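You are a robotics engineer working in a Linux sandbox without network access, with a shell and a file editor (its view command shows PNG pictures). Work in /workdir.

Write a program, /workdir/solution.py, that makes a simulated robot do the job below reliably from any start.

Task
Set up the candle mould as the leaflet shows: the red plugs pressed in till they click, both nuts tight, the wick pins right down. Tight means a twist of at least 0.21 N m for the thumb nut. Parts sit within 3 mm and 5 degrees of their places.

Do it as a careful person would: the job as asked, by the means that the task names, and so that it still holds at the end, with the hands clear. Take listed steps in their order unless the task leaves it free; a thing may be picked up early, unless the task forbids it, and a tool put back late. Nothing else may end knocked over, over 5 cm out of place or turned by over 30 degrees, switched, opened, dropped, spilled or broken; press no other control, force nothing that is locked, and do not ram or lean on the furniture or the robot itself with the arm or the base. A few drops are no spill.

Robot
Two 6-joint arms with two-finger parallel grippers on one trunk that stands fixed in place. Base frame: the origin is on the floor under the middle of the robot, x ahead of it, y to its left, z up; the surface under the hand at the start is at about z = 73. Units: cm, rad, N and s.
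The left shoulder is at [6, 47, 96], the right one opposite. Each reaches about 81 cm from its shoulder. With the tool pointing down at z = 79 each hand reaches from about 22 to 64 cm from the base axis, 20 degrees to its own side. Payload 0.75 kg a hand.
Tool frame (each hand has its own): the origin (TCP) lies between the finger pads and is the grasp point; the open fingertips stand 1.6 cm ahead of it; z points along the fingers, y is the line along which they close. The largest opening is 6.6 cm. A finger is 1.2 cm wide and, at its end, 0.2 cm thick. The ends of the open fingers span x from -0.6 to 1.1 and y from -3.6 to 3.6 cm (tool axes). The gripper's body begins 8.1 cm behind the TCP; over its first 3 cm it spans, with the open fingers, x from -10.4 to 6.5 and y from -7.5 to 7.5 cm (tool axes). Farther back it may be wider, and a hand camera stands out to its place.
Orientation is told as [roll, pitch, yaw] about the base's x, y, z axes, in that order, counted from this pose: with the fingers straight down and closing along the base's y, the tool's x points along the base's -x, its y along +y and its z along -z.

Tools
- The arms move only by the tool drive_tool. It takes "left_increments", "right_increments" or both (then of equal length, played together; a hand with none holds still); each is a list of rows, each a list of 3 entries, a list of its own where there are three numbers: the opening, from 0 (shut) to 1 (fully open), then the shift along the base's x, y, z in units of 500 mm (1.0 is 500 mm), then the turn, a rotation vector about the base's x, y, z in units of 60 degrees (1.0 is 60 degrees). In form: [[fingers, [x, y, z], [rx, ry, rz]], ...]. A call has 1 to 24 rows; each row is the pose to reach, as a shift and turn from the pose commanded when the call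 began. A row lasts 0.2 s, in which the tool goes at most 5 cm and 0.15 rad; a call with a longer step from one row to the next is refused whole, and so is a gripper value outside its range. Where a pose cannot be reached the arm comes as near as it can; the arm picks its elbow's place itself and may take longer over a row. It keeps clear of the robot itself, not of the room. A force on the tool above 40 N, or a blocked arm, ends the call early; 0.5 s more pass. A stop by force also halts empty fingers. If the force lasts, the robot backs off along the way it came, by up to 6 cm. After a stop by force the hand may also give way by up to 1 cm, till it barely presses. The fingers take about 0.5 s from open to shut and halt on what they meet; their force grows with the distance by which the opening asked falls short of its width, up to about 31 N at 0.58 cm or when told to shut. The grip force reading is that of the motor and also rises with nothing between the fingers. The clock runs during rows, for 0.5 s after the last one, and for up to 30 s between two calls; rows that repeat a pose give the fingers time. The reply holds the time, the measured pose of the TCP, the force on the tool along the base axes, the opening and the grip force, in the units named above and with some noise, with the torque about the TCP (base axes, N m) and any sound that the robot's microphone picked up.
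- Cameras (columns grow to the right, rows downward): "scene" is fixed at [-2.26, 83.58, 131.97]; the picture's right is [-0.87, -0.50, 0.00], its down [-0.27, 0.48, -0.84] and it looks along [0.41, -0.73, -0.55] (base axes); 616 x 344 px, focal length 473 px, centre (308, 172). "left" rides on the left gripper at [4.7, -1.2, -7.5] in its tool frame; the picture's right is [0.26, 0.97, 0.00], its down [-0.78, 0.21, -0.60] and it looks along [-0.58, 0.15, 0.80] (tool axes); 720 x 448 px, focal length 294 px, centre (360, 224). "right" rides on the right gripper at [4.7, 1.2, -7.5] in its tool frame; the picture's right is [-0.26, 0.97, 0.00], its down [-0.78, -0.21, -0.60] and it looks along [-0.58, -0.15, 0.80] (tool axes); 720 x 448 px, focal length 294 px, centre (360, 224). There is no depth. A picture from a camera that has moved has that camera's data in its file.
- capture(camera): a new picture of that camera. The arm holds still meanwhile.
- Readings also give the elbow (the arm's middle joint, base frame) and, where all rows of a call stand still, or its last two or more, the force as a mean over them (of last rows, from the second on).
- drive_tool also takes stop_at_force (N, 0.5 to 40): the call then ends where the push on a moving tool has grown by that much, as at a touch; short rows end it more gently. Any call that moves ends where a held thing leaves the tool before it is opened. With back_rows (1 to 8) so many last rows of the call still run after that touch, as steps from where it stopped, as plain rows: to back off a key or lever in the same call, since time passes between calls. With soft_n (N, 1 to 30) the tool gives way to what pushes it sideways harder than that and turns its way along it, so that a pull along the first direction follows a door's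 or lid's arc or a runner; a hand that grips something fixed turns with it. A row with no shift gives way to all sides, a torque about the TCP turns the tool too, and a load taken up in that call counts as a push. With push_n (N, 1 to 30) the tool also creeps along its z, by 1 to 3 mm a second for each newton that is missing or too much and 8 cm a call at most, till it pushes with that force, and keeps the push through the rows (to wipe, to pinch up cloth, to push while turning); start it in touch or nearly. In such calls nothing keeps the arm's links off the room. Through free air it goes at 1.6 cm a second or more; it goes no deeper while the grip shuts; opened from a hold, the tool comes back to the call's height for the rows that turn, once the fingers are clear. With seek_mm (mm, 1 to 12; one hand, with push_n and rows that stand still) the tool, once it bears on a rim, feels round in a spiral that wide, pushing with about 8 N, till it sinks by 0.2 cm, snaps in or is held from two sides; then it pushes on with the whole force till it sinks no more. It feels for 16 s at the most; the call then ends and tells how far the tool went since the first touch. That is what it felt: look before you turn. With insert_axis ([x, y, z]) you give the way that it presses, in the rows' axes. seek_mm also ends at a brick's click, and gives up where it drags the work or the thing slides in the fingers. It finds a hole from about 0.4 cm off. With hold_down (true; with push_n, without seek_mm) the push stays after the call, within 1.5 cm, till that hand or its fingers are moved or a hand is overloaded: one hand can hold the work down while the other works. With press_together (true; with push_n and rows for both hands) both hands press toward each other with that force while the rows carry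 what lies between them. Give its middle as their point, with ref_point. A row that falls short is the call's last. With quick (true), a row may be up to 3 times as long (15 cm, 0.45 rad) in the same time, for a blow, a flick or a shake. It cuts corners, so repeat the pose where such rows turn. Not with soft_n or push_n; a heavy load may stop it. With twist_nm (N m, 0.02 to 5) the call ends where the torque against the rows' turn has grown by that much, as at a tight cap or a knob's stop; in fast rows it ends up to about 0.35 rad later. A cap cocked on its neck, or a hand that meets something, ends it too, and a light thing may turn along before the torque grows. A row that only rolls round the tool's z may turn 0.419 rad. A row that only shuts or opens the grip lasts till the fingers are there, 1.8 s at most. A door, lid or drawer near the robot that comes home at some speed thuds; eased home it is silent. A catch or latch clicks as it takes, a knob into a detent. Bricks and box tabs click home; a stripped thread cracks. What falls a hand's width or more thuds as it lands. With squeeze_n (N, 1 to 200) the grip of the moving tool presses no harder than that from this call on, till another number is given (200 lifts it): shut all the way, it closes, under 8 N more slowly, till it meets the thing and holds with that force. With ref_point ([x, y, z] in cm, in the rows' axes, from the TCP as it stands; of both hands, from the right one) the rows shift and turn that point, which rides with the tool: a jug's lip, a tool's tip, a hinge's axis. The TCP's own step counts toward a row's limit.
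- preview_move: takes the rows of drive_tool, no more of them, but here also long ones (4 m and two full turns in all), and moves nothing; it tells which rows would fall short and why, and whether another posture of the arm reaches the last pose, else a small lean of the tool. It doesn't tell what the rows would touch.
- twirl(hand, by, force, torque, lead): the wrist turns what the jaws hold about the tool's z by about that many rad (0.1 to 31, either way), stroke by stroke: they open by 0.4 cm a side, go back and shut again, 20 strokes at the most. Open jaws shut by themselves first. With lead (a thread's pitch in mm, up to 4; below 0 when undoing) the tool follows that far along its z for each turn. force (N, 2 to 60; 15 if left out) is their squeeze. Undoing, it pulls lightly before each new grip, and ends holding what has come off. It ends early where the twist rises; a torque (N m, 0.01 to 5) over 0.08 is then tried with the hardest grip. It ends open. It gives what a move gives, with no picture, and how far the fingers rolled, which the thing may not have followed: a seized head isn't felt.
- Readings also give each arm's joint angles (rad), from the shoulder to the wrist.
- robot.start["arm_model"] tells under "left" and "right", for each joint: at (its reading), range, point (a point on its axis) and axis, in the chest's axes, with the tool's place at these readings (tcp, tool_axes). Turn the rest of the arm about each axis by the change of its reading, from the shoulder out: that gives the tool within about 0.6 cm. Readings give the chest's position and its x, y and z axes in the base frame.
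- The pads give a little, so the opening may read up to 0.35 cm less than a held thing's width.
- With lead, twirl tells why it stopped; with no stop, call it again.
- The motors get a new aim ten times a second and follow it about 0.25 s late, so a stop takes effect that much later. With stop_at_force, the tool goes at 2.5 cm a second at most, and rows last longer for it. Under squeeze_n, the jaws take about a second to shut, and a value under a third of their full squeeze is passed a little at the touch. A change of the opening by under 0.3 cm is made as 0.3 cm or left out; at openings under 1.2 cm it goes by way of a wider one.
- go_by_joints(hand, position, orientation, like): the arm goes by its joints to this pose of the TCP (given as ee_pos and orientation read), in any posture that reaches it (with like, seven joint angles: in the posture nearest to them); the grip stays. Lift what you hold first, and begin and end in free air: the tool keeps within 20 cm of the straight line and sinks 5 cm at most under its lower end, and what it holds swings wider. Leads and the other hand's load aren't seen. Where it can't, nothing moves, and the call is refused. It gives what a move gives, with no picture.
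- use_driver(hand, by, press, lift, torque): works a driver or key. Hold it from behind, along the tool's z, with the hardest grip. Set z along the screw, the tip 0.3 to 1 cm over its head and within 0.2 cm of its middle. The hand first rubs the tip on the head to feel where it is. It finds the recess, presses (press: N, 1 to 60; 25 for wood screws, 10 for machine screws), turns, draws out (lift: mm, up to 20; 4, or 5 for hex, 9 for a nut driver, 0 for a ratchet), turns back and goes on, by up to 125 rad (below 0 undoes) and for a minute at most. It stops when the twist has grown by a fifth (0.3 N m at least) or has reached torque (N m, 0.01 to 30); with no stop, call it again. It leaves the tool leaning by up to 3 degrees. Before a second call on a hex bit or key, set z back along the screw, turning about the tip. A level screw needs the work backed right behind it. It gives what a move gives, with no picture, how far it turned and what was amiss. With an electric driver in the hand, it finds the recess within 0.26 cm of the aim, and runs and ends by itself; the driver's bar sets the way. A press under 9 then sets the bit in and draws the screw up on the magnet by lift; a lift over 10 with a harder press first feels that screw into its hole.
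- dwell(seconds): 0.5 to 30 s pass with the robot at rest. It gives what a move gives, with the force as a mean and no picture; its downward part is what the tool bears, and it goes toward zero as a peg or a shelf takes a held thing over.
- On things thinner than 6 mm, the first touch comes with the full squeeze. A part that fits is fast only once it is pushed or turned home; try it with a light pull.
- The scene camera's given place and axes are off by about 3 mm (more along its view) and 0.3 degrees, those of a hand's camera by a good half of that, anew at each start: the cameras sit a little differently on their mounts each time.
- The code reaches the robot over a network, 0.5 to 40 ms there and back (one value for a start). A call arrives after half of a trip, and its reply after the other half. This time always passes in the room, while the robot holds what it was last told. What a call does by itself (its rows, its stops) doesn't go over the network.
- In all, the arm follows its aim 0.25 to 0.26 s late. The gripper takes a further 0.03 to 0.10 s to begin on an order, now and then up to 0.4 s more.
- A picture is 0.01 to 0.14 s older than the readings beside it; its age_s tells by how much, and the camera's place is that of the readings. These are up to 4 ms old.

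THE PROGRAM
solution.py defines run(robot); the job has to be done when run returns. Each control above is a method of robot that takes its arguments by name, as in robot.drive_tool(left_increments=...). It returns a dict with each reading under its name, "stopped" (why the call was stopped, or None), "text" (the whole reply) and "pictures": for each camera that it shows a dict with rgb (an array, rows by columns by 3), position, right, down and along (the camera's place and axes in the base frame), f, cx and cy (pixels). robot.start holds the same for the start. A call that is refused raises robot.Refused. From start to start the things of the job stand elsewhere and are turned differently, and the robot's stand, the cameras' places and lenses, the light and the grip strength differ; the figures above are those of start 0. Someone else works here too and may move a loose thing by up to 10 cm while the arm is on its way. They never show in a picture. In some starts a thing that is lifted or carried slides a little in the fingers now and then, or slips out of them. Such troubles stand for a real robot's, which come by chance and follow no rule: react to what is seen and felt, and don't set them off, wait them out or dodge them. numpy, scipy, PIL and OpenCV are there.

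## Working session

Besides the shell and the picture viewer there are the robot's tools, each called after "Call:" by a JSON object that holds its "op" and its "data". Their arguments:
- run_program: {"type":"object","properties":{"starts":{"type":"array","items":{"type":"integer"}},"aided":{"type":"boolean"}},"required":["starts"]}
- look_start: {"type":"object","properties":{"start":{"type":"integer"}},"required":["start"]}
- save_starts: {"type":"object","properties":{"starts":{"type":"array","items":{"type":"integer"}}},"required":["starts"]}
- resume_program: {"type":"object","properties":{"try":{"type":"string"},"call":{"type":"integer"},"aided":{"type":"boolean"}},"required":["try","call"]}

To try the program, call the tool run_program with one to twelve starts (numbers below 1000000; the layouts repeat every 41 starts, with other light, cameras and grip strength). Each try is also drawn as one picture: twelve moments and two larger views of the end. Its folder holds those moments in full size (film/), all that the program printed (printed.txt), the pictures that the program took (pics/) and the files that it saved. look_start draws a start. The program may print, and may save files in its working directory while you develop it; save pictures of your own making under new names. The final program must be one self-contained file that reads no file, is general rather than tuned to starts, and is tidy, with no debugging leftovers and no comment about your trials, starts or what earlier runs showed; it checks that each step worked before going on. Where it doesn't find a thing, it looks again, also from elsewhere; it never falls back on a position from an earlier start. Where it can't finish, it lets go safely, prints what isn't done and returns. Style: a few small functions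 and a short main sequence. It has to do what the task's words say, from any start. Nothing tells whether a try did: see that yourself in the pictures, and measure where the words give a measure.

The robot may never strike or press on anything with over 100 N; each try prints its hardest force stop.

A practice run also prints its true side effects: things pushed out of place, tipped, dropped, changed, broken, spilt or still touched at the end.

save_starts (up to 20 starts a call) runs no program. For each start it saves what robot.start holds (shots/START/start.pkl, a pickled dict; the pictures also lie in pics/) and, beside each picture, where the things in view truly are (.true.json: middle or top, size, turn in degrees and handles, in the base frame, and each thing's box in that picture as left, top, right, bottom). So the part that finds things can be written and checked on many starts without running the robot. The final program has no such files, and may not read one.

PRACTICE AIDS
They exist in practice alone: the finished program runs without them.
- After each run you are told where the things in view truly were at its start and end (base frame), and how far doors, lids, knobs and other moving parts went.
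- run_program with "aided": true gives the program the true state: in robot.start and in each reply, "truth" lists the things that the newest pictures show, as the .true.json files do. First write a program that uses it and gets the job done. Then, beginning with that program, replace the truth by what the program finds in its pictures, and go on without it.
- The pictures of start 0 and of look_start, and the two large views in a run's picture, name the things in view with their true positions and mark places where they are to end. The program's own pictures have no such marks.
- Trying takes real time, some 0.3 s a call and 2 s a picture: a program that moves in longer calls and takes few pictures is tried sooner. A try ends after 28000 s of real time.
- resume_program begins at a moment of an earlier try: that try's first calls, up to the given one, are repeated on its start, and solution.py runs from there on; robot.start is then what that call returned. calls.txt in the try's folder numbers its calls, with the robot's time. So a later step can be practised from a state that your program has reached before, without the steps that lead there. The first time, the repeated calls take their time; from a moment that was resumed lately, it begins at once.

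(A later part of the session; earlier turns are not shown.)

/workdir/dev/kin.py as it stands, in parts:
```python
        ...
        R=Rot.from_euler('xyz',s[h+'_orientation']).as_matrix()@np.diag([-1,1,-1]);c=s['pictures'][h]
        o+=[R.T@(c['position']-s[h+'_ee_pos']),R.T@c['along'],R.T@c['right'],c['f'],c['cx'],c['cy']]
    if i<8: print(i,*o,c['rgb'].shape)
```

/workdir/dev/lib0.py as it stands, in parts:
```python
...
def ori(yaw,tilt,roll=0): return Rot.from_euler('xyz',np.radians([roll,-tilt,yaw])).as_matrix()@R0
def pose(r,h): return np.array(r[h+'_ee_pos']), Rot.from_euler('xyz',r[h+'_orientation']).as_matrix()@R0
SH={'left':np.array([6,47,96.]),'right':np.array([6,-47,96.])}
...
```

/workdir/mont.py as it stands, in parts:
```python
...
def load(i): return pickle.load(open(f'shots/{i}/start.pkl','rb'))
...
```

Call:
{"op": "run_program", "data": {"starts": [8,21,23,28], "aided": true}}

```text
start 8: the program ran to its end; ended at 101 s after 113 calls; force stops 0; side effects: none; picture: runs/007_start8/film.png
truly, at the start (base frame, cm): pouring pan middle [26.5, -4.0, 73.7], turned -90.0 degrees; wick bar middle [34.2, -3.9, 73.6], turned -96.0 degrees; mould tube middle [41.9, -33.5, 77.2], turned 156.0 degrees; wick pin middle [53.2, -19.5, 80.0], turned -90.0 degrees; mould tube middle [35.3, -27.8, 77.2], turned 163.0 degrees; wick pin middle [53.2, -22.9, 80.0], turned -90.0 degrees; mould tube middle [50.8, -3.0, 77.2], turned -13.0 degrees; wick pin middle [53.2, -26.3, 80.0], turned -90.0 degrees; mould tube middle [46.1, -25.7, 77.2], turned 57.0 degrees; wick pin middle [53.2, -29.7, 80.0], turned -90.0 degrees; rubber plug middle [30.1, 29.0, 74.2], turned -11.0 degrees; rubber plug middle [24.0, 20.2, 74.2], turned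 -89.0 degrees; rubber plug middle [50.3, 21.5, 74.2], turned -73.0 degrees; rubber plug middle [31.5, 19.4, 74.2], turned -20.0 degrees; thumb nut middle [49.2, 30.0, 73.7], turned -65.0 degrees; thumb nut middle [50.4, 6.2, 73.7], turned -111.0 degrees
truly, at the end (base frame, cm): pouring pan middle [26.5, -4.0, 73.7], turned -90.0 degrees; wick bar middle [34.2, -3.9, 73.6], turned -96.0 degrees; mould tube middle [41.9, -33.5, 77.2], turned 156.0 degrees; wick pin middle [53.2, -19.5, 80.0], turned -90.0 degrees; mould tube middle [35.3, -27.8, 77.2], turned 163.0 degrees; wick pin middle [53.2, -22.9, 80.0], turned -90.0 degrees; mould tube middle [50.8, -3.0, 77.2], turned -13.0 degrees; wick pin middle [53.2, -26.3, 80.0], turned -90.0 degrees; mould tube middle [46.1, -25.7, 77.2], turned 57.0 degrees; wick pin middle [53.2, -29.7, 80.0], turned -90.0 degrees; rubber plug middle [30.1, 29.0, 74.2], turned -11.0 degrees; rubber plug middle [24.0, 20.2, 74.2], turned -89.0 degrees; rubber plug middle [50.3, 21.5, 74.2], turned -73.0 degrees; rubber plug middle [31.5, 19.4, 74.2], turned -20.0 degrees; thumb nut middle [49.2, 30.0, 73.7], turned -65.0 degrees; thumb nut middle [50.4, 6.2, 73.7], turned -111.0 degrees

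start 21: the program ran to its end; ended at 97 s after 113 calls; force stops 0; side effects: none; picture: runs/007_start21/film.png
truly, at the start (base frame, cm): pouring pan middle [27.5, -9.7, 73.7], turned -84.0 degrees; wick bar middle [35.8, -8.5, 73.6], turned -86.0 degrees; mould tube middle [46.1, -33.9, 77.2], turned -153.0 degrees; wick pin middle [53.2, -19.5, 80.0], turned -90.0 degrees; mould tube middle [29.3, -38.5, 77.2], turned 125.0 degrees; wick pin middle [53.2, -22.9, 80.0], turned -90.0 degrees; mould tube middle [51.0, -5.9, 77.2], turned 9.0 degrees; wick pin middle [53.2, -26.3, 80.0], turned -90.0 degrees; mould tube middle [38.2, -26.5, 77.2], turned 10.0 degrees; wick pin middle [53.2, -29.7, 80.0], turned -90.0 degrees; rubber plug middle [27.7, 26.2, 74.2], turned -111.0 degrees; rubber plug middle [35.3, 14.5, 74.2], turned -94.0 degrees; rubber plug middle [39.0, 27.9, 74.2], turned -82.0 degrees; rubber plug middle [28.3, 18.8, 74.2], turned -45.0 degrees; thumb nut middle [51.0, 25.9, 73.7], turned 39.0 degrees; thumb nut middle [51.1, 20.0, 73.7], turned -27.0 degrees
truly, at the end (base frame, cm): pouring pan middle [27.5, -9.7, 73.7], turned -84.0 degrees; wick bar middle [35.8, -8.5, 73.6], turned -86.0 degrees; mould tube middle [46.1, -33.9, 77.2], turned -153.0 degrees; wick pin middle [53.2, -19.5, 80.0], turned -90.0 degrees; mould tube middle [29.3, -38.5, 77.2], turned 125.0 degrees; wick pin middle [53.2, -22.9, 80.0], turned -90.0 degrees; mould tube middle [51.0, -5.9, 77.2], turned 9.0 degrees; wick pin middle [53.2, -26.3, 80.0], turned -90.0 degrees; mould tube middle [38.2, -26.5, 77.2], turned 10.0 degrees; wick pin middle [53.2, -29.7, 80.0], turned -90.0 degrees; rubber plug middle [27.7, 26.2, 74.2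], turned -111.0 degrees; rubber plug middle [35.3, 14.5, 74.2], turned -94.0 degrees; rubber plug middle [39.0, 27.9, 74.2], turned -82.0 degrees; rubber plug middle [28.3, 18.8, 74.2], turned -45.0 degrees; thumb nut middle [51.0, 25.9, 73.7], turned 39.0 degrees; thumb nut middle [51.1, 20.0, 73.7], turned -27.0 degrees

start 23: the program ran to its end; ended at 101 s after 113 calls; force stops 0; side effects: none; picture: runs/007_start23/film.png
truly, at the start (base frame, cm): pouring pan middle [25.3, -2.9, 73.7], turned -88.0 degrees; wick bar middle [34.6, -2.4, 73.6], turned -98.0 degrees; mould tube middle [41.4, -37.0, 77.2], turned 130.0 degrees; wick pin middle [53.2, -19.5, 80.0], turned -90.0 degrees; mould tube middle [43.2, -27.2, 77.2], turned 30.0 degrees; wick pin middle [53.2, -22.9, 80.0], turned -90.0 degrees; mould tube middle [33.4, -20.3, 77.2], turned -53.0 degrees; wick pin middle [53.2, -26.3, 80.0], turned -90.0 degrees; mould tube middle [29.9, -35.2, 77.2], turned 113.0 degrees; wick pin middle [53.2, -29.7, 80.0], turned -90.0 degrees; rubber plug middle [33.9, 30.4, 74.2], turned 41.0 degrees; rubber plug middle [30.7, 17.5, 74.2], turned -59.0 degrees; rubber plug middle [44.6, 21.3, 74.2], turned -75.0 degrees; rubber plug middle [41.0, 29.0, 74.2], turned -60.0 degrees; thumb nut middle [51.2, 21.5, 73.7], turned 178.0 degrees; thumb nut middle [52.0, 15.8, 73.7], turned 116.0 degrees
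truly, at the end (base frame, cm): pouring pan middle [25.3, -2.9, 73.7], turned -88.0 degrees; wick bar middle [34.6, -2.4, 73.6], turned -98.0 degrees; mould tube middle [41.4, -37.0, 77.2], turned 130.0 degrees; wick pin middle [53.2, -19.5, 80.0], turned -90.0 degrees; mould tube middle [43.2, -27.2, 77.2], turned 30.0 degrees; wick pin middle [53.2, -22.9, 80.0], turned -90.0 degrees; mould tube middle [33.4, -20.3, 77.2], turned -53.0 degrees; wick pin middle [53.2, -26.3, 80.0], turned -90.0 degrees; mould tube middle [29.9, -35.2, 77.2], turned 113.0 degrees; wick pin middle [53.2, -29.7, 80.0], turned -90.0 degrees; rubber plug middle [33.9, 30.4, 74.2], turned 41.0 degrees; rubber plug middle [30.7, 17.5, 74.2], turned -59.0 degrees; rubber plug middle [44.6, 21.3, 74.2], turned -75.0 degrees; rubber plug middle [41.0, 29.0, 74.2], turned -60.0 degrees; thumb nut middle [51.2, 21.5, 73.7], turned 178.0 degrees; thumb nut middle [52.0, 15.8, 73.7], turned 116.0 degrees

start 28: the program ran to its end; ended at 100 s after 113 calls; force stops 0; side effects: none; picture: runs/007_start28/film.png
truly, at the start (base frame, cm): pouring pan middle [33.4, -11.4, 73.7], turned -86.0 degrees; wick bar middle [41.7, -2.7, 73.6], turned -85.0 degrees; mould tube middle [45.7, -34.8, 77.2], turned 155.0 degrees; wick pin middle [58.2, -19.5, 80.0], turned -90.0 degrees; mould tube middle [56.5, -9.1, 77.2], turned 78.0 degrees; wick pin middle [58.2, -22.9, 80.0], turned -90.0 degrees; mould tube middle [51.9, -40.8, 77.2], turned -4.0 degrees; wick pin middle [58.2, -26.3, 80.0], turned -90.0 degrees; mould tube middle [42.7, -27.7, 77.2], turned 55.0 degrees; wick pin middle [58.2, -29.7, 80.0], turned -90.0 degrees; rubber plug middle [31.5, 25.6,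 74.2], turned -86.0 degrees; rubber plug middle [30.6, 18.4, 74.2], turned 12.0 degrees; rubber plug middle [45.4, 28.7, 74.2], turned 137.0 degrees; rubber plug middle [40.0, 21.2, 74.2], turned 111.0 degrees; thumb nut middle [54.2, 29.4, 73.7], turned -23.0 degrees; thumb nut middle [51.9, 21.1, 73.7], turned 24.0 degrees
truly, at the end (base frame, cm): pouring pan middle [33.4, -11.4, 73.7], turned -86.0 degrees; wick bar middle [41.7, -2.7, 73.6], turned -85.0 degrees; mould tube middle [45.7, -34.8, 77.2], turned 155.0 degrees; wick pin middle [58.2, -19.5, 80.0], turned -90.0 degrees; mould tube middle [56.5, -9.1, 77.2], turned 78.0 degrees; wick pin middle [58.2, -22.9, 80.0], turned -90.0 degrees; mould tube middle [51.9, -40.8, 77.2], turned -4.0 degrees; wick pin middle [58.2, -26.3, 80.0], turned -90.0 degrees; mould tube middle [42.7, -27.7, 77.2], turned 55.0 degrees; wick pin middle [58.2, -29.7, 80.0], turned -90.0 degrees; rubber plug middle [31.5, 25.6, 74.2], turned -86.0 degrees; rubber plug middle [30.6, 18.4, 74.2], turned 12.0 degrees; rubber plug middle [45.4, 28.7, 74.2], turned 137.0 degrees; rubber plug middle [40.0, 21.2, 74.2], turned 111.0 degrees; thumb nut middle [54.2, 29.4, 73.7], turned -23.0 degrees; thumb nut middle [51.9, 21.1, 73.7], turned 24.0 degrees
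```

```bash
cd /workdir; cat > dev/sheet.py <<'E'
import pickle,cv2,numpy as np,sys
def sheet(ims,path,cols=3,sc=1.0,labels=None):
    ims=[cv2.resize(i,None,fx=sc,fy=sc,interpolation=cv2.INTER_AREA if sc<1 else cv2.INTER_CUBIC) for i in ims]
    if labels is not None:
        for i,l in zip(ims,labels): cv2.putText(i,str(l),(5,18),0,0.55,(0,255,255),2)
    while len(ims)%cols: ims.append(ims[0]*0)
    cv2.imwrite(path,np.vstack([np.hstack(ims[k:k+cols]) for k in range(0,len(ims),cols)]))
if __name__=='__main__':
    L=pickle.load(open(sys.argv[1]+'/log.pkl','rb'))
    idx=eval(sys.argv[2])
    sheet([np.ascontiguousarray(L[i]['pic']['rgb'][::-1,::-1,::-1]) for i in idx],'/workdir/v/b.png',int(sys.argv[3]),float(sys.argv[4]),[f"{i} {L[i]['tag']}" for i in idx])
E
python3 dev/sheet.py runs/007_start21 "[0,1,2,4,6,8,11,12,19,22,25,27,30,32,33,35]" 4 0.62
```

```text
(no output)
```

View /workdir/v/b.png

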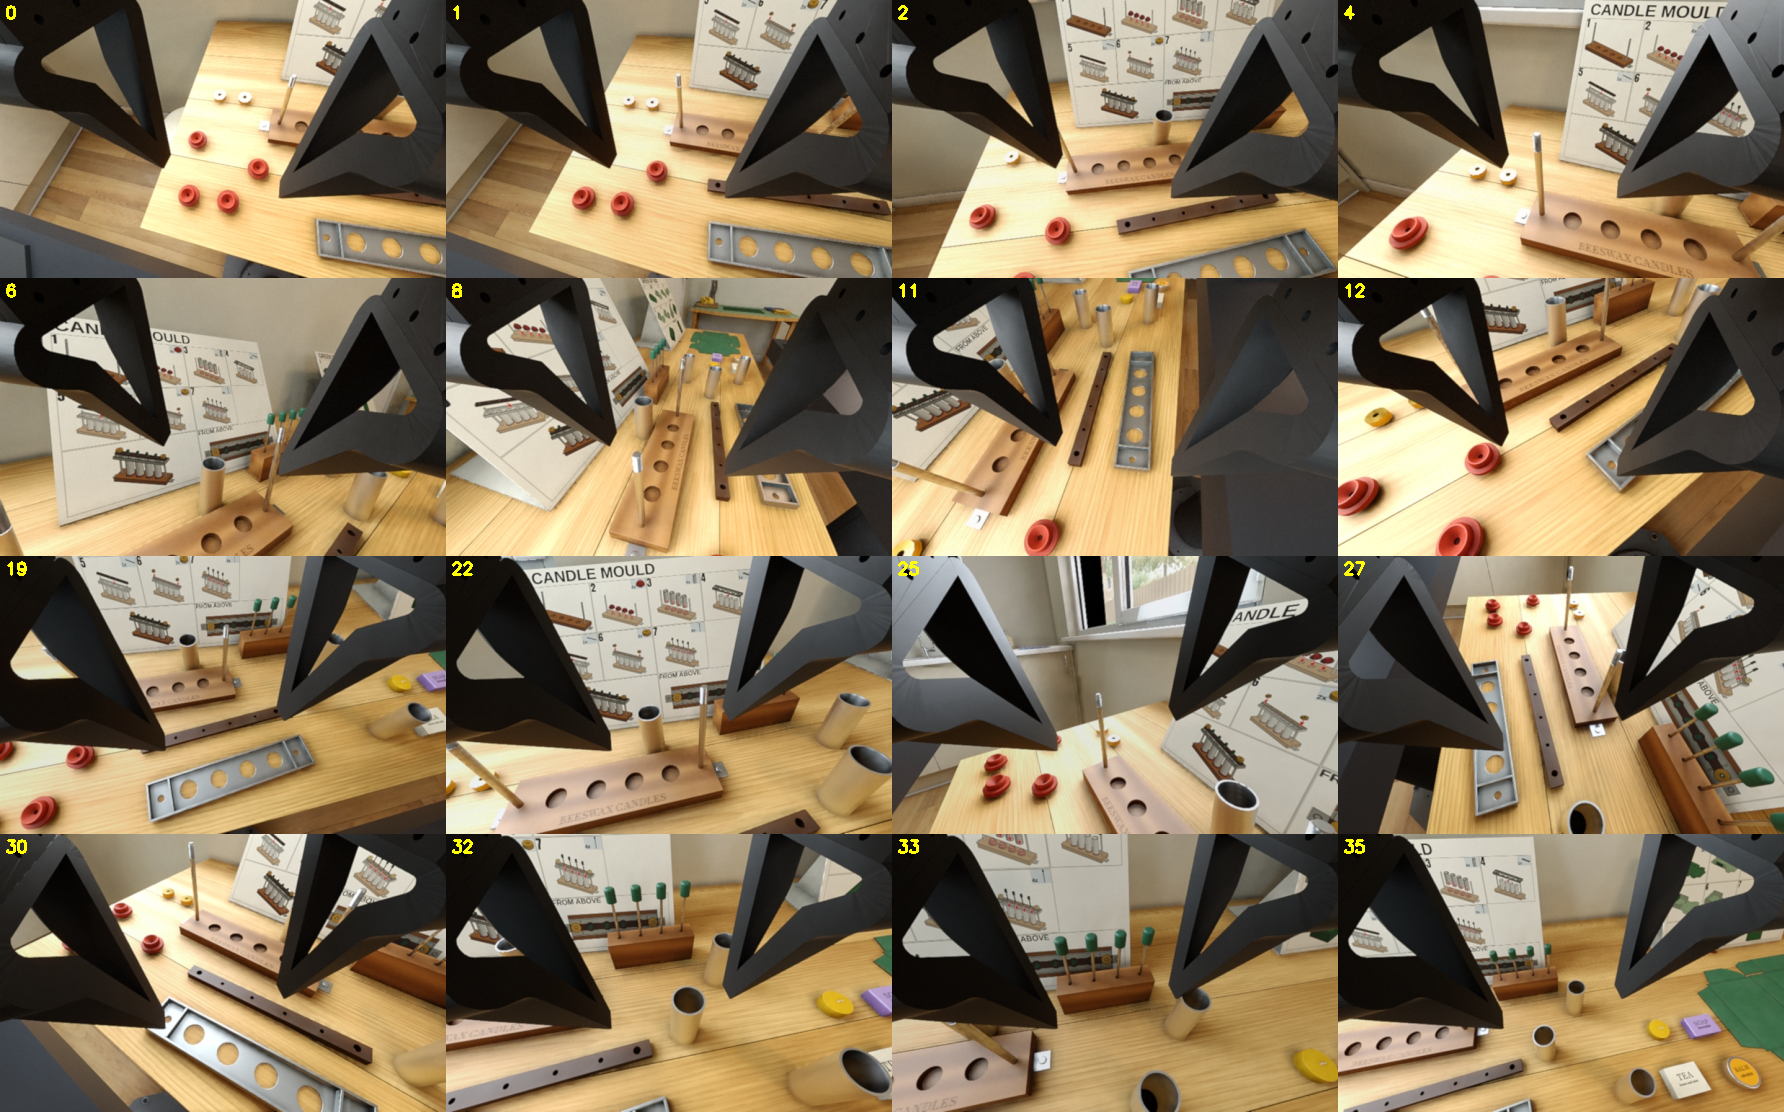

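```bash
cd /workdir; python3 - <<'E'
import pickle,cv2,numpy as np
L=pickle.load(open('runs/007_start21/log.pkl','rb'))
def crop(i,x,y,w,h,s):
    im=np.ascontiguousarray(L[i]['pic']['rgb'][::-1,::-1,::-1])
    return cv2.resize(im[y:y+h,x:x+w],None,fx=s,fy=s,interpolation=cv2.INTER_CUBIC)
a=crop(12,0,180,260,200,3); b=crop(30,250,248,260,200,3)
c=crop(33,220,120,260,200,3); d=crop(8,240,248,260,200,3)
cv2.imwrite('v/b.png',np.vstack([np.hstack([a,b]),np.hstack([c,d])]))
E
```

```text
(no output)
```

View /workdir/v/b.png

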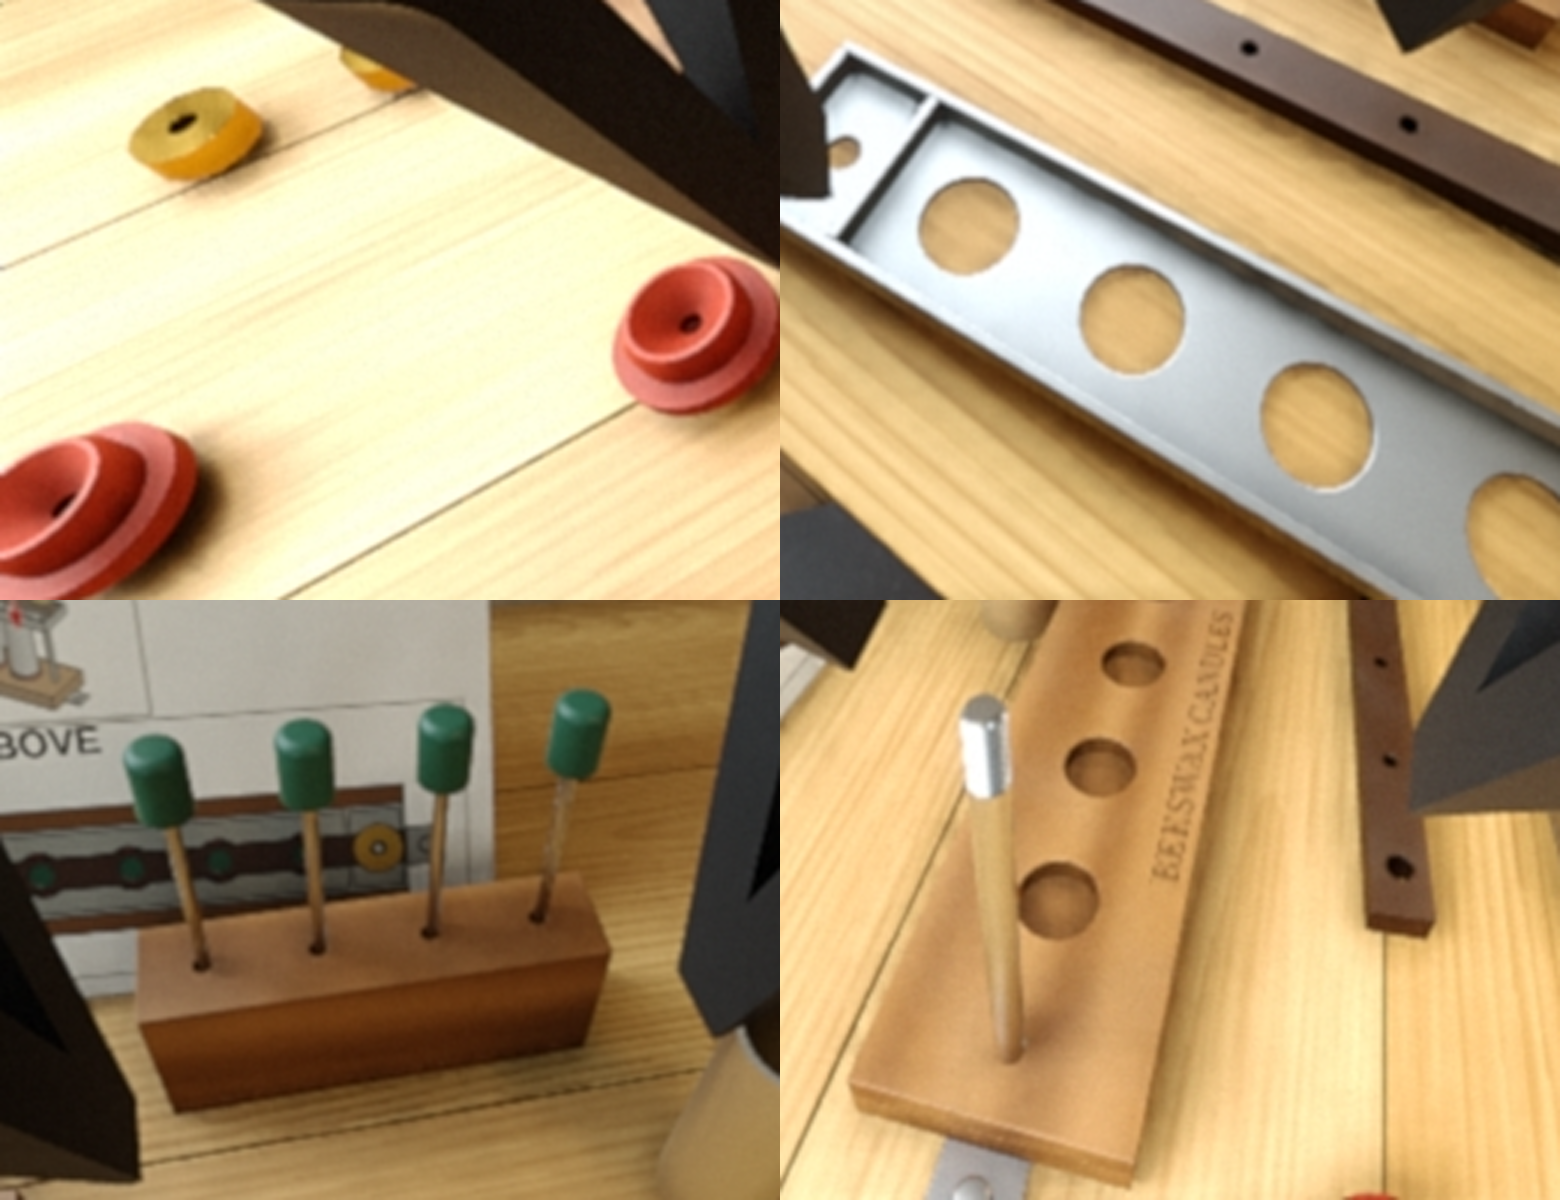

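```bash
cd /workdir; cat > dev/cal.py <<'E'
import pickle,cv2,numpy as np,sys
from scipy.spatial.transform import Rotation as Rot
from scipy.ndimage import map_coordinates
np.set_printoptions(precision=3,suppress=True,linewidth=200)
R0=np.diag([-1.,1,-1])
def rv(w): return Rot.from_rotvec(w).as_matrix()
def rz(a): return rv([0,0,a])
class V:
    def __init__(s,l):
        p=l['pic']; s.l=l; s.rgb=p['rgb']; s.f=p['f']; s.c=np.array([p['cx'],p['cy']])-.5
        M=np.array([p['right'],p['down'],p['along']]).T; u,_,vt=np.linalg.svd(M); s.R=u@vt; s.p=np.array(p['position'],float)
        s.R0,s.p0=s.R.copy(),s.p.copy()
        h=l['cam']; s.tcp=np.array(l['r'][h+'_ee_pos']); s.Rt=Rot.from_euler('xyz',l['r'][h+'_orientation']).as_matrix()@R0
        s.im=cv2.GaussianBlur(np.sqrt(s.rgb.astype(np.float32)/255),(0,0),.8)
        s.gx=cv2.Sobel(s.im,-1,1,0)/8; s.gy=cv2.Sobel(s.im,-1,0,1)/8
        s.free=None
    def proj(s,P,R=None,p=None):
        R=s.R if R is None else R; p=s.p if p is None else p
        c=(P-p)@R; return c[...,:2]/np.maximum(c[...,2:],1e-3)*s.f+s.c
    def ray(s,uv): 
        uv=np.asarray(uv,float); return np.concatenate([(uv-s.c)/s.f,np.ones(uv.shape[:-1]+(1,))],-1)@s.R.T
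    def onz(s,uv,z):
        d=s.ray(uv); return s.p+d*((z-s.p[2])/d[...,2:])
    def samp(s,im,uv):
        sh=uv.shape[:-1]; m=uv.reshape(-1,2).astype(np.float32)
        n=len(m); m=np.vstack([m,np.zeros((-n%512,2),np.float32)]).reshape(-1,512,2)
        o=cv2.remap(im,m,None,cv2.INTER_LINEAR); return o.reshape((-1,)+im.shape[2:])[:n].reshape(sh+im.shape[2:])
    def normals(s,P,T):
        uv=s.proj(P); t=s.proj(P+T*.01)-uv; t/=np.linalg.norm(t,axis=1,keepdims=True)+1e-12
        return uv,np.stack([-t[:,1],t[:,0]],1)
    def ok(s,uv,m=4):
        o=(uv[...,0]>m)&(uv[...,0]<719-m)&(uv[...,1]>m)&(uv[...,1]<447-m)
        if s.free is not None: o&=s.samp(s.free,uv)>.99
        return o
    def find(s,P,T,k):
        uv,n=s.normals(P,T); t=np.arange(-k,k+.01,.5)
        q=uv[:,None]+n[:,None]*t[None,:,None]
        g=np.linalg.norm(s.samp(s.gx,q)*n[:,None,:1]+s.samp(s.gy,q)*n[:,None,1:],axis=2)
        pk=np.zeros_like(g); pk[:,1:-1]=g[:,1:-1]*((g[:,1:-1]>=g[:,2:])&(g[:,1:-1]>g[:,:-2]))
        j=np.clip(np.argmax(np.sqrt(pk)*np.exp(-.5*(t/k*1.2)**2),1),1,len(t)-2); i=np.arange(len(j))
        a,b,c=g[i,j-1],g[i,j],g[i,j+1]
        d=t[j]+.5*np.clip(.5*(a-c)/(a-2*b+c-1e-9),-1,1)
        w=np.clip(pk[i,j]/.025,0,1)**2*s.ok(uv)
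        return uv+n*d[:,None],n,w
def circ(c,r,n=24):
    a=np.arange(n)*2*np.pi/n; return np.array(c)+r*np.stack([np.cos(a),np.sin(a),0*a],1),np.stack([-np.sin(a),np.cos(a),0*a],1)
def seg(a,b,n):
    a=np.array(a,float);b=np.array(b,float); t=(np.arange(n)+.5)/n; return a+t[:,None]*(b-a),np.tile((b-a)/np.linalg.norm(b-a),(n,1))
def cat(L): return np.vstack([l[0] for l in L]),np.vstack([l[1] for l in L])
def rect(l,w,z,n=24,m=5): 
    c=[[-l/2,-w/2,z],[l/2,-w/2,z],[l/2,w/2,z],[-l/2,w/2,z]]
    return cat([seg(c[i],c[(i+1)%4],[n,m][i%2]) for i in range(4)])
def put(m,c,yaw): R=rz(yaw); return m[0]@R.T+c,m[1]@R.T
def fingers(L,h):
    A=np.array([l['pic']['rgb'] for l in L if l['cam']==h]).astype(np.float32)
    m=(np.sort(A[...,0]-A[...,2],0)[-3]<45)&(np.percentile(A.max(3),40,axis=0)<95)
    m=cv2.morphologyEx(m.astype(np.uint8),cv2.MORPH_OPEN,np.ones((5,5)))
    return 1-cv2.dilate(m,np.ones((9,9))).astype(np.float32)
def known(truth):
    M=[]
    for t in truth:
        if 'yaw' not in t: continue
        c=np.array(t['centre'][:2]+[73.]); y=np.radians(t['yaw'])
        if t['name']=='wick bar': M.append(put(rect(27,2,1.2),c,y))
        if t['name']=='pouring pan': M.append(put(rect(27,5.2,1.4),c,y))
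        if t['name']=='rubber plug': M.append(put(circ([0,0,1.3],2),c,0))
        if t['name']=='thumb nut': M.append(put(circ([0,0,1.5],1.5),c,0))
        if t['name']=='mould tube': M.append(put(circ([0,0,8.5],1.65),c,0))
    return cat(M)
def coarse(v,P,T):
    uv,n=v.normals(P,T); best=[]
    gx=cv2.GaussianBlur(v.gx,(0,0),2.5); gy=cv2.GaussianBlur(v.gy,(0,0),2.5)
    a=np.radians(np.arange(-7,7.1,.7)); W=np.array(np.meshgrid(a,a,a[1::2])).reshape(3,-1).T@v.R0.T
    Rs=rv(W); ps=v.p0+0*W
    c=np.einsum('knj,kji->kni',P[None]-ps[:,None],Rs@v.R0); q=c[...,:2]/np.maximum(c[...,2:],1e-3)*v.f+v.c
    g=np.linalg.norm(v.samp(gx,q)*n[None,:,:1]+v.samp(gy,q)*n[None,:,1:],axis=2)
    sc=(np.minimum(g,.03)*v.ok(q)).sum(1); k=sc.argmax(); v.R=Rs[k]@v.R0
def refine(v,P,T,ks=(10,8,6,4,3,2,2)):
    for k in ks:
        q,n,w=v.find(P,T,k)
        for it in range(4):
            f=lambda x:((v.proj(P,rv(x[:3])@v.R,v.p+x[3:])-q)*n).sum(1)
            r=f(np.zeros(6)); J=np.stack([(f(e*1e-4)-r)/1e-4 for e in np.eye(6)],1)
            ww=w/(1+(r/(k*.25))**2)
            x=-np.linalg.solve(J.T@(J*ww[:,None])+np.diag([10,10,10,1,1,1]),J.T@(ww*r))
            v.R=rv(x[:3])@v.R; v.p=v.p+x[3:]
    return (w*(abs(r)<1)).sum(),v.ok(v.proj(P)).sum()
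def draw(v,P,sc=2,col=(0,255,0),im=None):
    if im is None: im=cv2.resize(np.ascontiguousarray(v.rgb[:,:,::-1]),None,fx=sc,fy=sc,interpolation=cv2.INTER_CUBIC)
    for u in v.proj(P):
        if abs(u).max()<2000: cv2.circle(im,tuple(int(x) for x in ((u+.5)*sc-.5)*16),int(16*max(1,sc/2)),col,-1,cv2.LINE_AA,4)
    return im
def top(v,c,z,w,h,s=30):
    X,Y=np.meshgrid(c[1]-(np.arange(w*s)/s-w/2),c[0]-(np.arange(h*s)/s-h/2))
    uv=v.proj(np.stack([Y,X,0*X+z],-1)).astype(np.float32)
    return cv2.remap(np.ascontiguousarray(v.rgb[:,:,::-1]),uv,None,cv2.INTER_CUBIC)
def load(run):
    L=pickle.load(open(f'/workdir/runs/{run}/log.pkl','rb')); fr={h:fingers(L,h) for h in('left','right')}
    T={}
    for l in L:
        for t in l['truth']: T[t['name'],tuple(t['centre'])]=t
    Vs=[V(l) for l in L]
    for v in Vs: v.free=fr[v.l['cam']]
    return Vs,list(T.values())
if __name__=='__main__':
    from sheet import sheet
    Vs,tr=load(sys.argv[1]); P,T=known(tr); ims=[]
    for i,v in enumerate(Vs):
        coarse(v,P,T); a=refine(v,P,T); dR=v.R@v.R0.T
        print(i,v.l['cam'],'%d/%d'%a,np.degrees(Rot.from_matrix(dR).as_rotvec()),'cam',v.p-v.p0,'tcp',v.p+dR@(v.tcp-v.p0)-v.tcp)
    pickle.dump([(v.R,v.p) for v in Vs],open(f'/workdir/runs/{sys.argv[1]}/poses.pkl','wb'))
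    sheet([draw(Vs[i],P,1)[::-1,::-1] for i in (2,4,8,19,27,30)],'/workdir/v/b.png',2,1)
E
cd dev; python3 cal.py 007_start21
```

```text
0 left 160/189 [ 3.204  0.059 -1.055] cam [1.557 0.112 1.028] tcp [1.575 0.53  1.107]
1 left 148/193 [ 3.696 -1.098 -0.629] cam [ 1.159 -0.365  0.514] tcp [1.33  0.116 0.677]
2 left 132/179 [ 3.042 -2.772  0.146] cam [ 0.193 -0.208  0.169] tcp [0.547 0.192 0.402]
3 left 115/154 [ 3.589 -2.966 -0.861] cam [-0.005 -0.408 -0.062] tcp [ 0.3   -0.098  0.136]
4 left 38/82 [ 3.53  -5.144  3.857] cam [ 0.706 -1.172 -0.021] tcp [ 1.092 -0.372  0.693]
5 left 35/63 [ 4.183 -5.217 -2.376] cam [-0.649  0.144 -0.28 ] tcp [-0.35   0.168  0.196]
6 left 39/48 [ 1.879 -2.426 -2.046] cam [-0.022  0.15  -0.412] tcp [-0.061  0.021 -0.295]
7 left 90/115 [ 2.968 -0.398 -2.503] cam [ 0.104 -0.004  0.222] tcp [-0.191  0.011 -0.131]
8 left 140/176 [ 3.757 -0.35  -1.654] cam [ 0.106 -0.076  0.537] tcp [-0.057  0.255  0.097]
9 left 233/284 [ 3.926 -0.429 -1.659] cam [ 0.782 -0.306  0.998] tcp [0.709 0.179 0.702]
10 left 215/260 [ 3.329 -1.609 -1.642] cam [ 0.658 -0.183  0.912] tcp [0.741 0.218 0.688]
11 left 177/225 [ 2.92  -2.305 -1.514] cam [ 0.551 -0.184  0.674] tcp [0.731 0.16  0.497]
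12 left 163/196 [ 2.857 -2.609 -1.873] cam [ 0.248 -0.17   0.309] tcp [0.511 0.054 0.397]
13 left 125/150 [ 2.876 -2.025 -2.495] cam [ 0.183 -0.012  0.179] tcp [0.5   0.138 0.422]
14 left 88/105 [ 2.973 -1.541 -2.444] cam [0.074 0.157 0.133] tcp [0.327 0.329 0.332]
15 left 64/68 [ 4.053 -0.813 -1.511] cam [ 0.213 -0.31   0.358] tcp [0.355 0.081 0.531]
16 left 53/72 [ 0.92  -0.877 -2.973] cam [0.134 1.513 0.318] tcp [0.456 1.476 0.429]
17 left 88/104 [ 1.903 -0.113 -1.102] cam [1.076 1.249 0.699] tcp [1.115 1.403 0.75 ]
18 right 133/198 [-0.908 -4.207  2.652] cam [-0.697  0.416 -0.445] tcp [-0.013  0.418 -0.208]
19 right 137/199 [-0.061 -5.06   2.325] cam [-1.199  0.381 -0.54 ] tcp [-0.431  0.523 -0.211]
20 right 158/223 [ 0.127 -5.244  2.273] cam [-1.219  0.378 -0.483] tcp [-0.564  0.597 -0.014]
21 right 88/124 [-0.699 -0.809  3.192] cam [0.78  0.439 0.855] tcp [0.765 0.68  0.913]
22 right 57/103 [-1.052 -2.377  1.735] cam [0.293 1.427 0.178] tcp [0.581 1.518 0.477]
23 right 48/84 [-0.684 -7.098  0.61 ] cam [-3.516  1.453  0.39 ] tcp [-2.993  1.478  1.268]
24 right 49/96 [-0.034 -7.042  0.724] cam [-3.032  1.468  0.269] tcp [-2.715  1.553  1.107]
25 right 74/149 [-0.664 -6.554 -0.369] cam [-2.927  0.528  0.446] tcp [-2.505  0.463  0.836]
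26 right 136/200 [-1.31  -2.665  2.502] cam [ 0.254  0.129 -0.176] tcp [ 0.213  0.055 -0.277]
27 right 196/271 [-1.098 -2.697  3.372] cam [0.372 0.218 0.281] tcp [0.464 0.149 0.256]
28 right 181/253 [ 0.113 -5.235  3.319] cam [-0.851  0.51  -0.131] tcp [-0.436  0.609  0.012]
29 right 144/206 [ 0.537 -2.936  3.189] cam [-0.03   0.414  0.522] tcp [0.102 0.557 0.632]
30 right 140/187 [ 0.188 -4.088  3.486] cam [-0.686  0.564 -0.182] tcp [-0.3    0.856  0.139]
31 right 95/146 [-0.444 -2.667  3.521] cam [-0.114  0.864 -0.049] tcp [0.311 1.109 0.19 ]
32 right 83/113 [-1.451 -2.68   3.695] cam [-0.145  0.578 -0.228] tcp [0.291 0.702 0.034]
33 right 23/30 [-6.595  7.214  1.597] cam [ 3.14   1.872 -0.476] tcp [ 2.213  1.098 -0.805]
34 right 37/72 [-1.962 -4.031  2.839] cam [-0.636  0.683 -0.063] tcp [0.092 0.587 0.304]
35 right 95/122 [-4.187 -2.858  1.827] cam [0.117 1.716 0.069] tcp [0.536 1.331 0.425]
```

View /workdir/v/b.png

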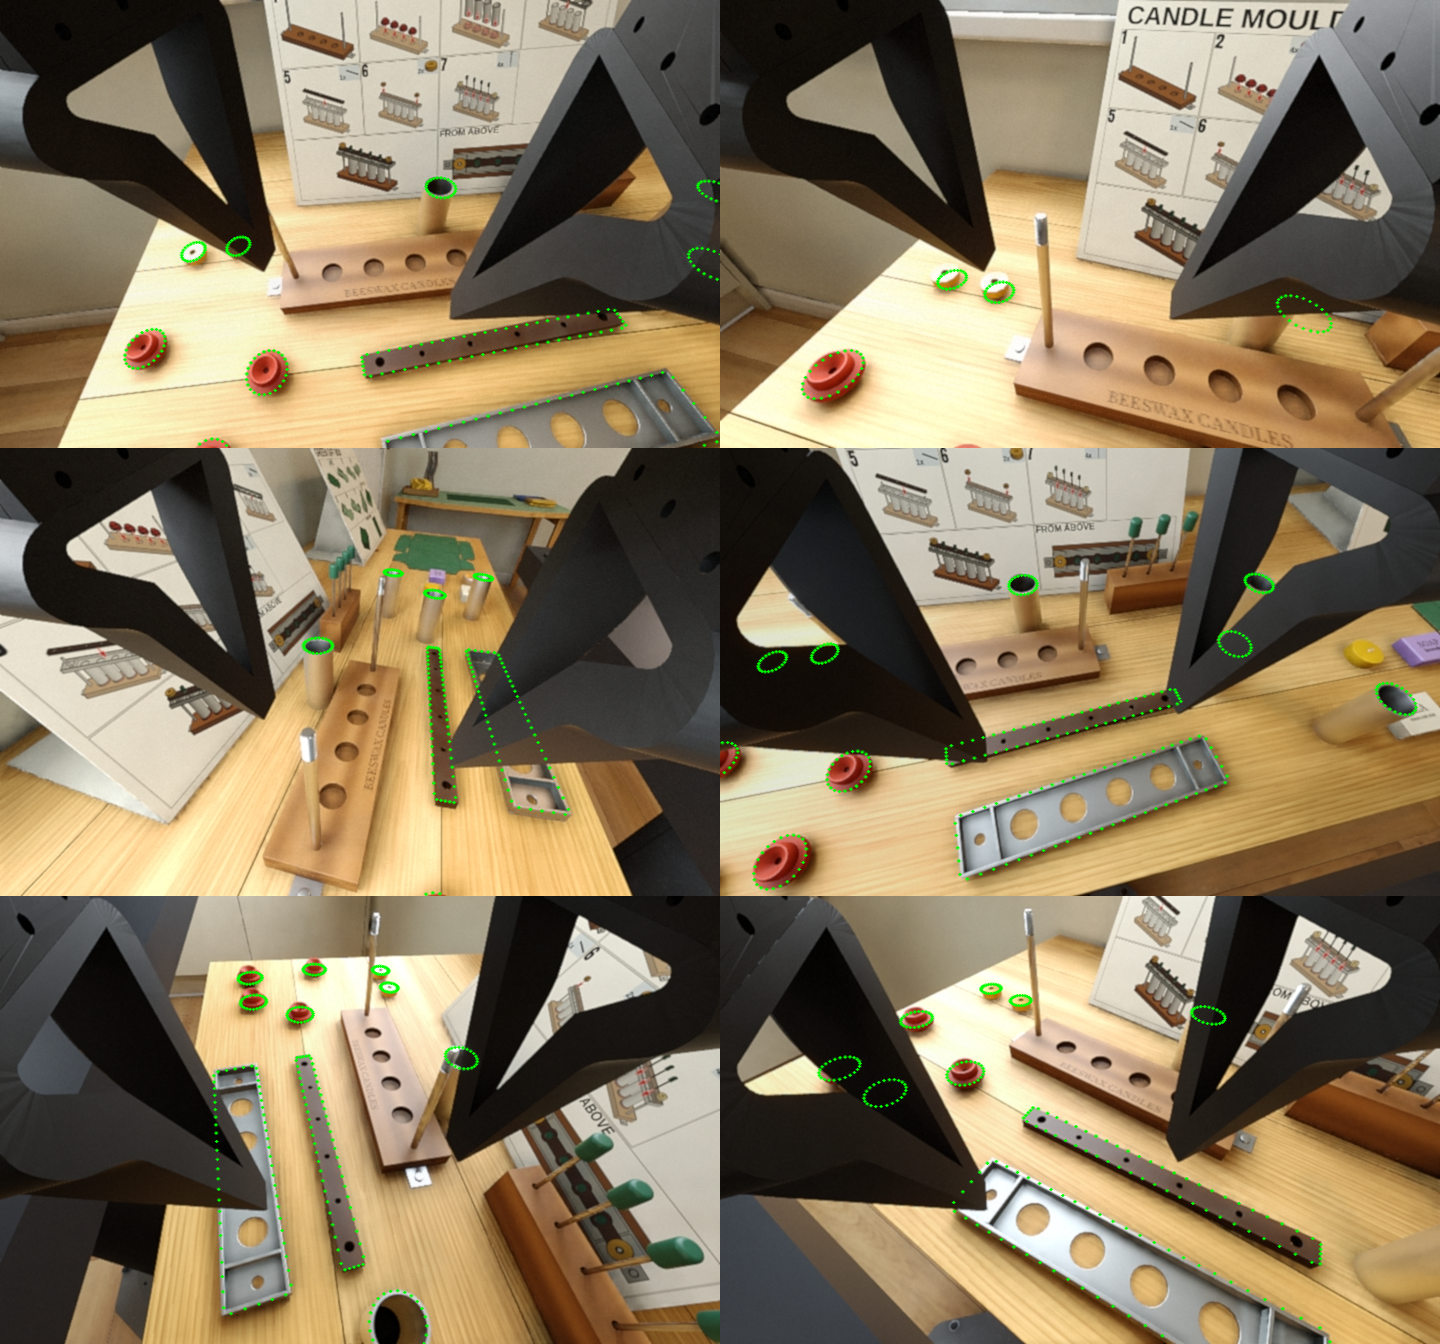

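```bash
cd /workdir/dev; python3 - <<'E'
from cal import *
from sheet import sheet
Vs,tr=load('007_start21'); ps=pickle.load(open('/workdir/runs/007_start21/poses.pkl','rb'))
for v,(R,p) in zip(Vs,ps): v.R,v.p=R,p
def grid(im,s=30):
    for x in range(0,im.shape[1],s): cv2.line(im,(x,0),(x,8 if (x//s-16)%5 else 20),(255,0,0),1)
    for y in range(0,im.shape[0],s): cv2.line(im,(0,y),(8,y),(255,0,0),1)
    return im
ims=[grid(top(Vs[i],[46,0],74.8,32,10)) for i in (8,27,30,2)]+[grid(top(Vs[i],[27.5,-9.7],73.2,32,10)) for i in (19,11)]+[grid(top(Vs[i],[35.8,-8.5],74.2,32,10)) for i in (30,27)]
sheet(ims,'/workdir/v/b.png',2,1)
E
```

```text
(no output)
```

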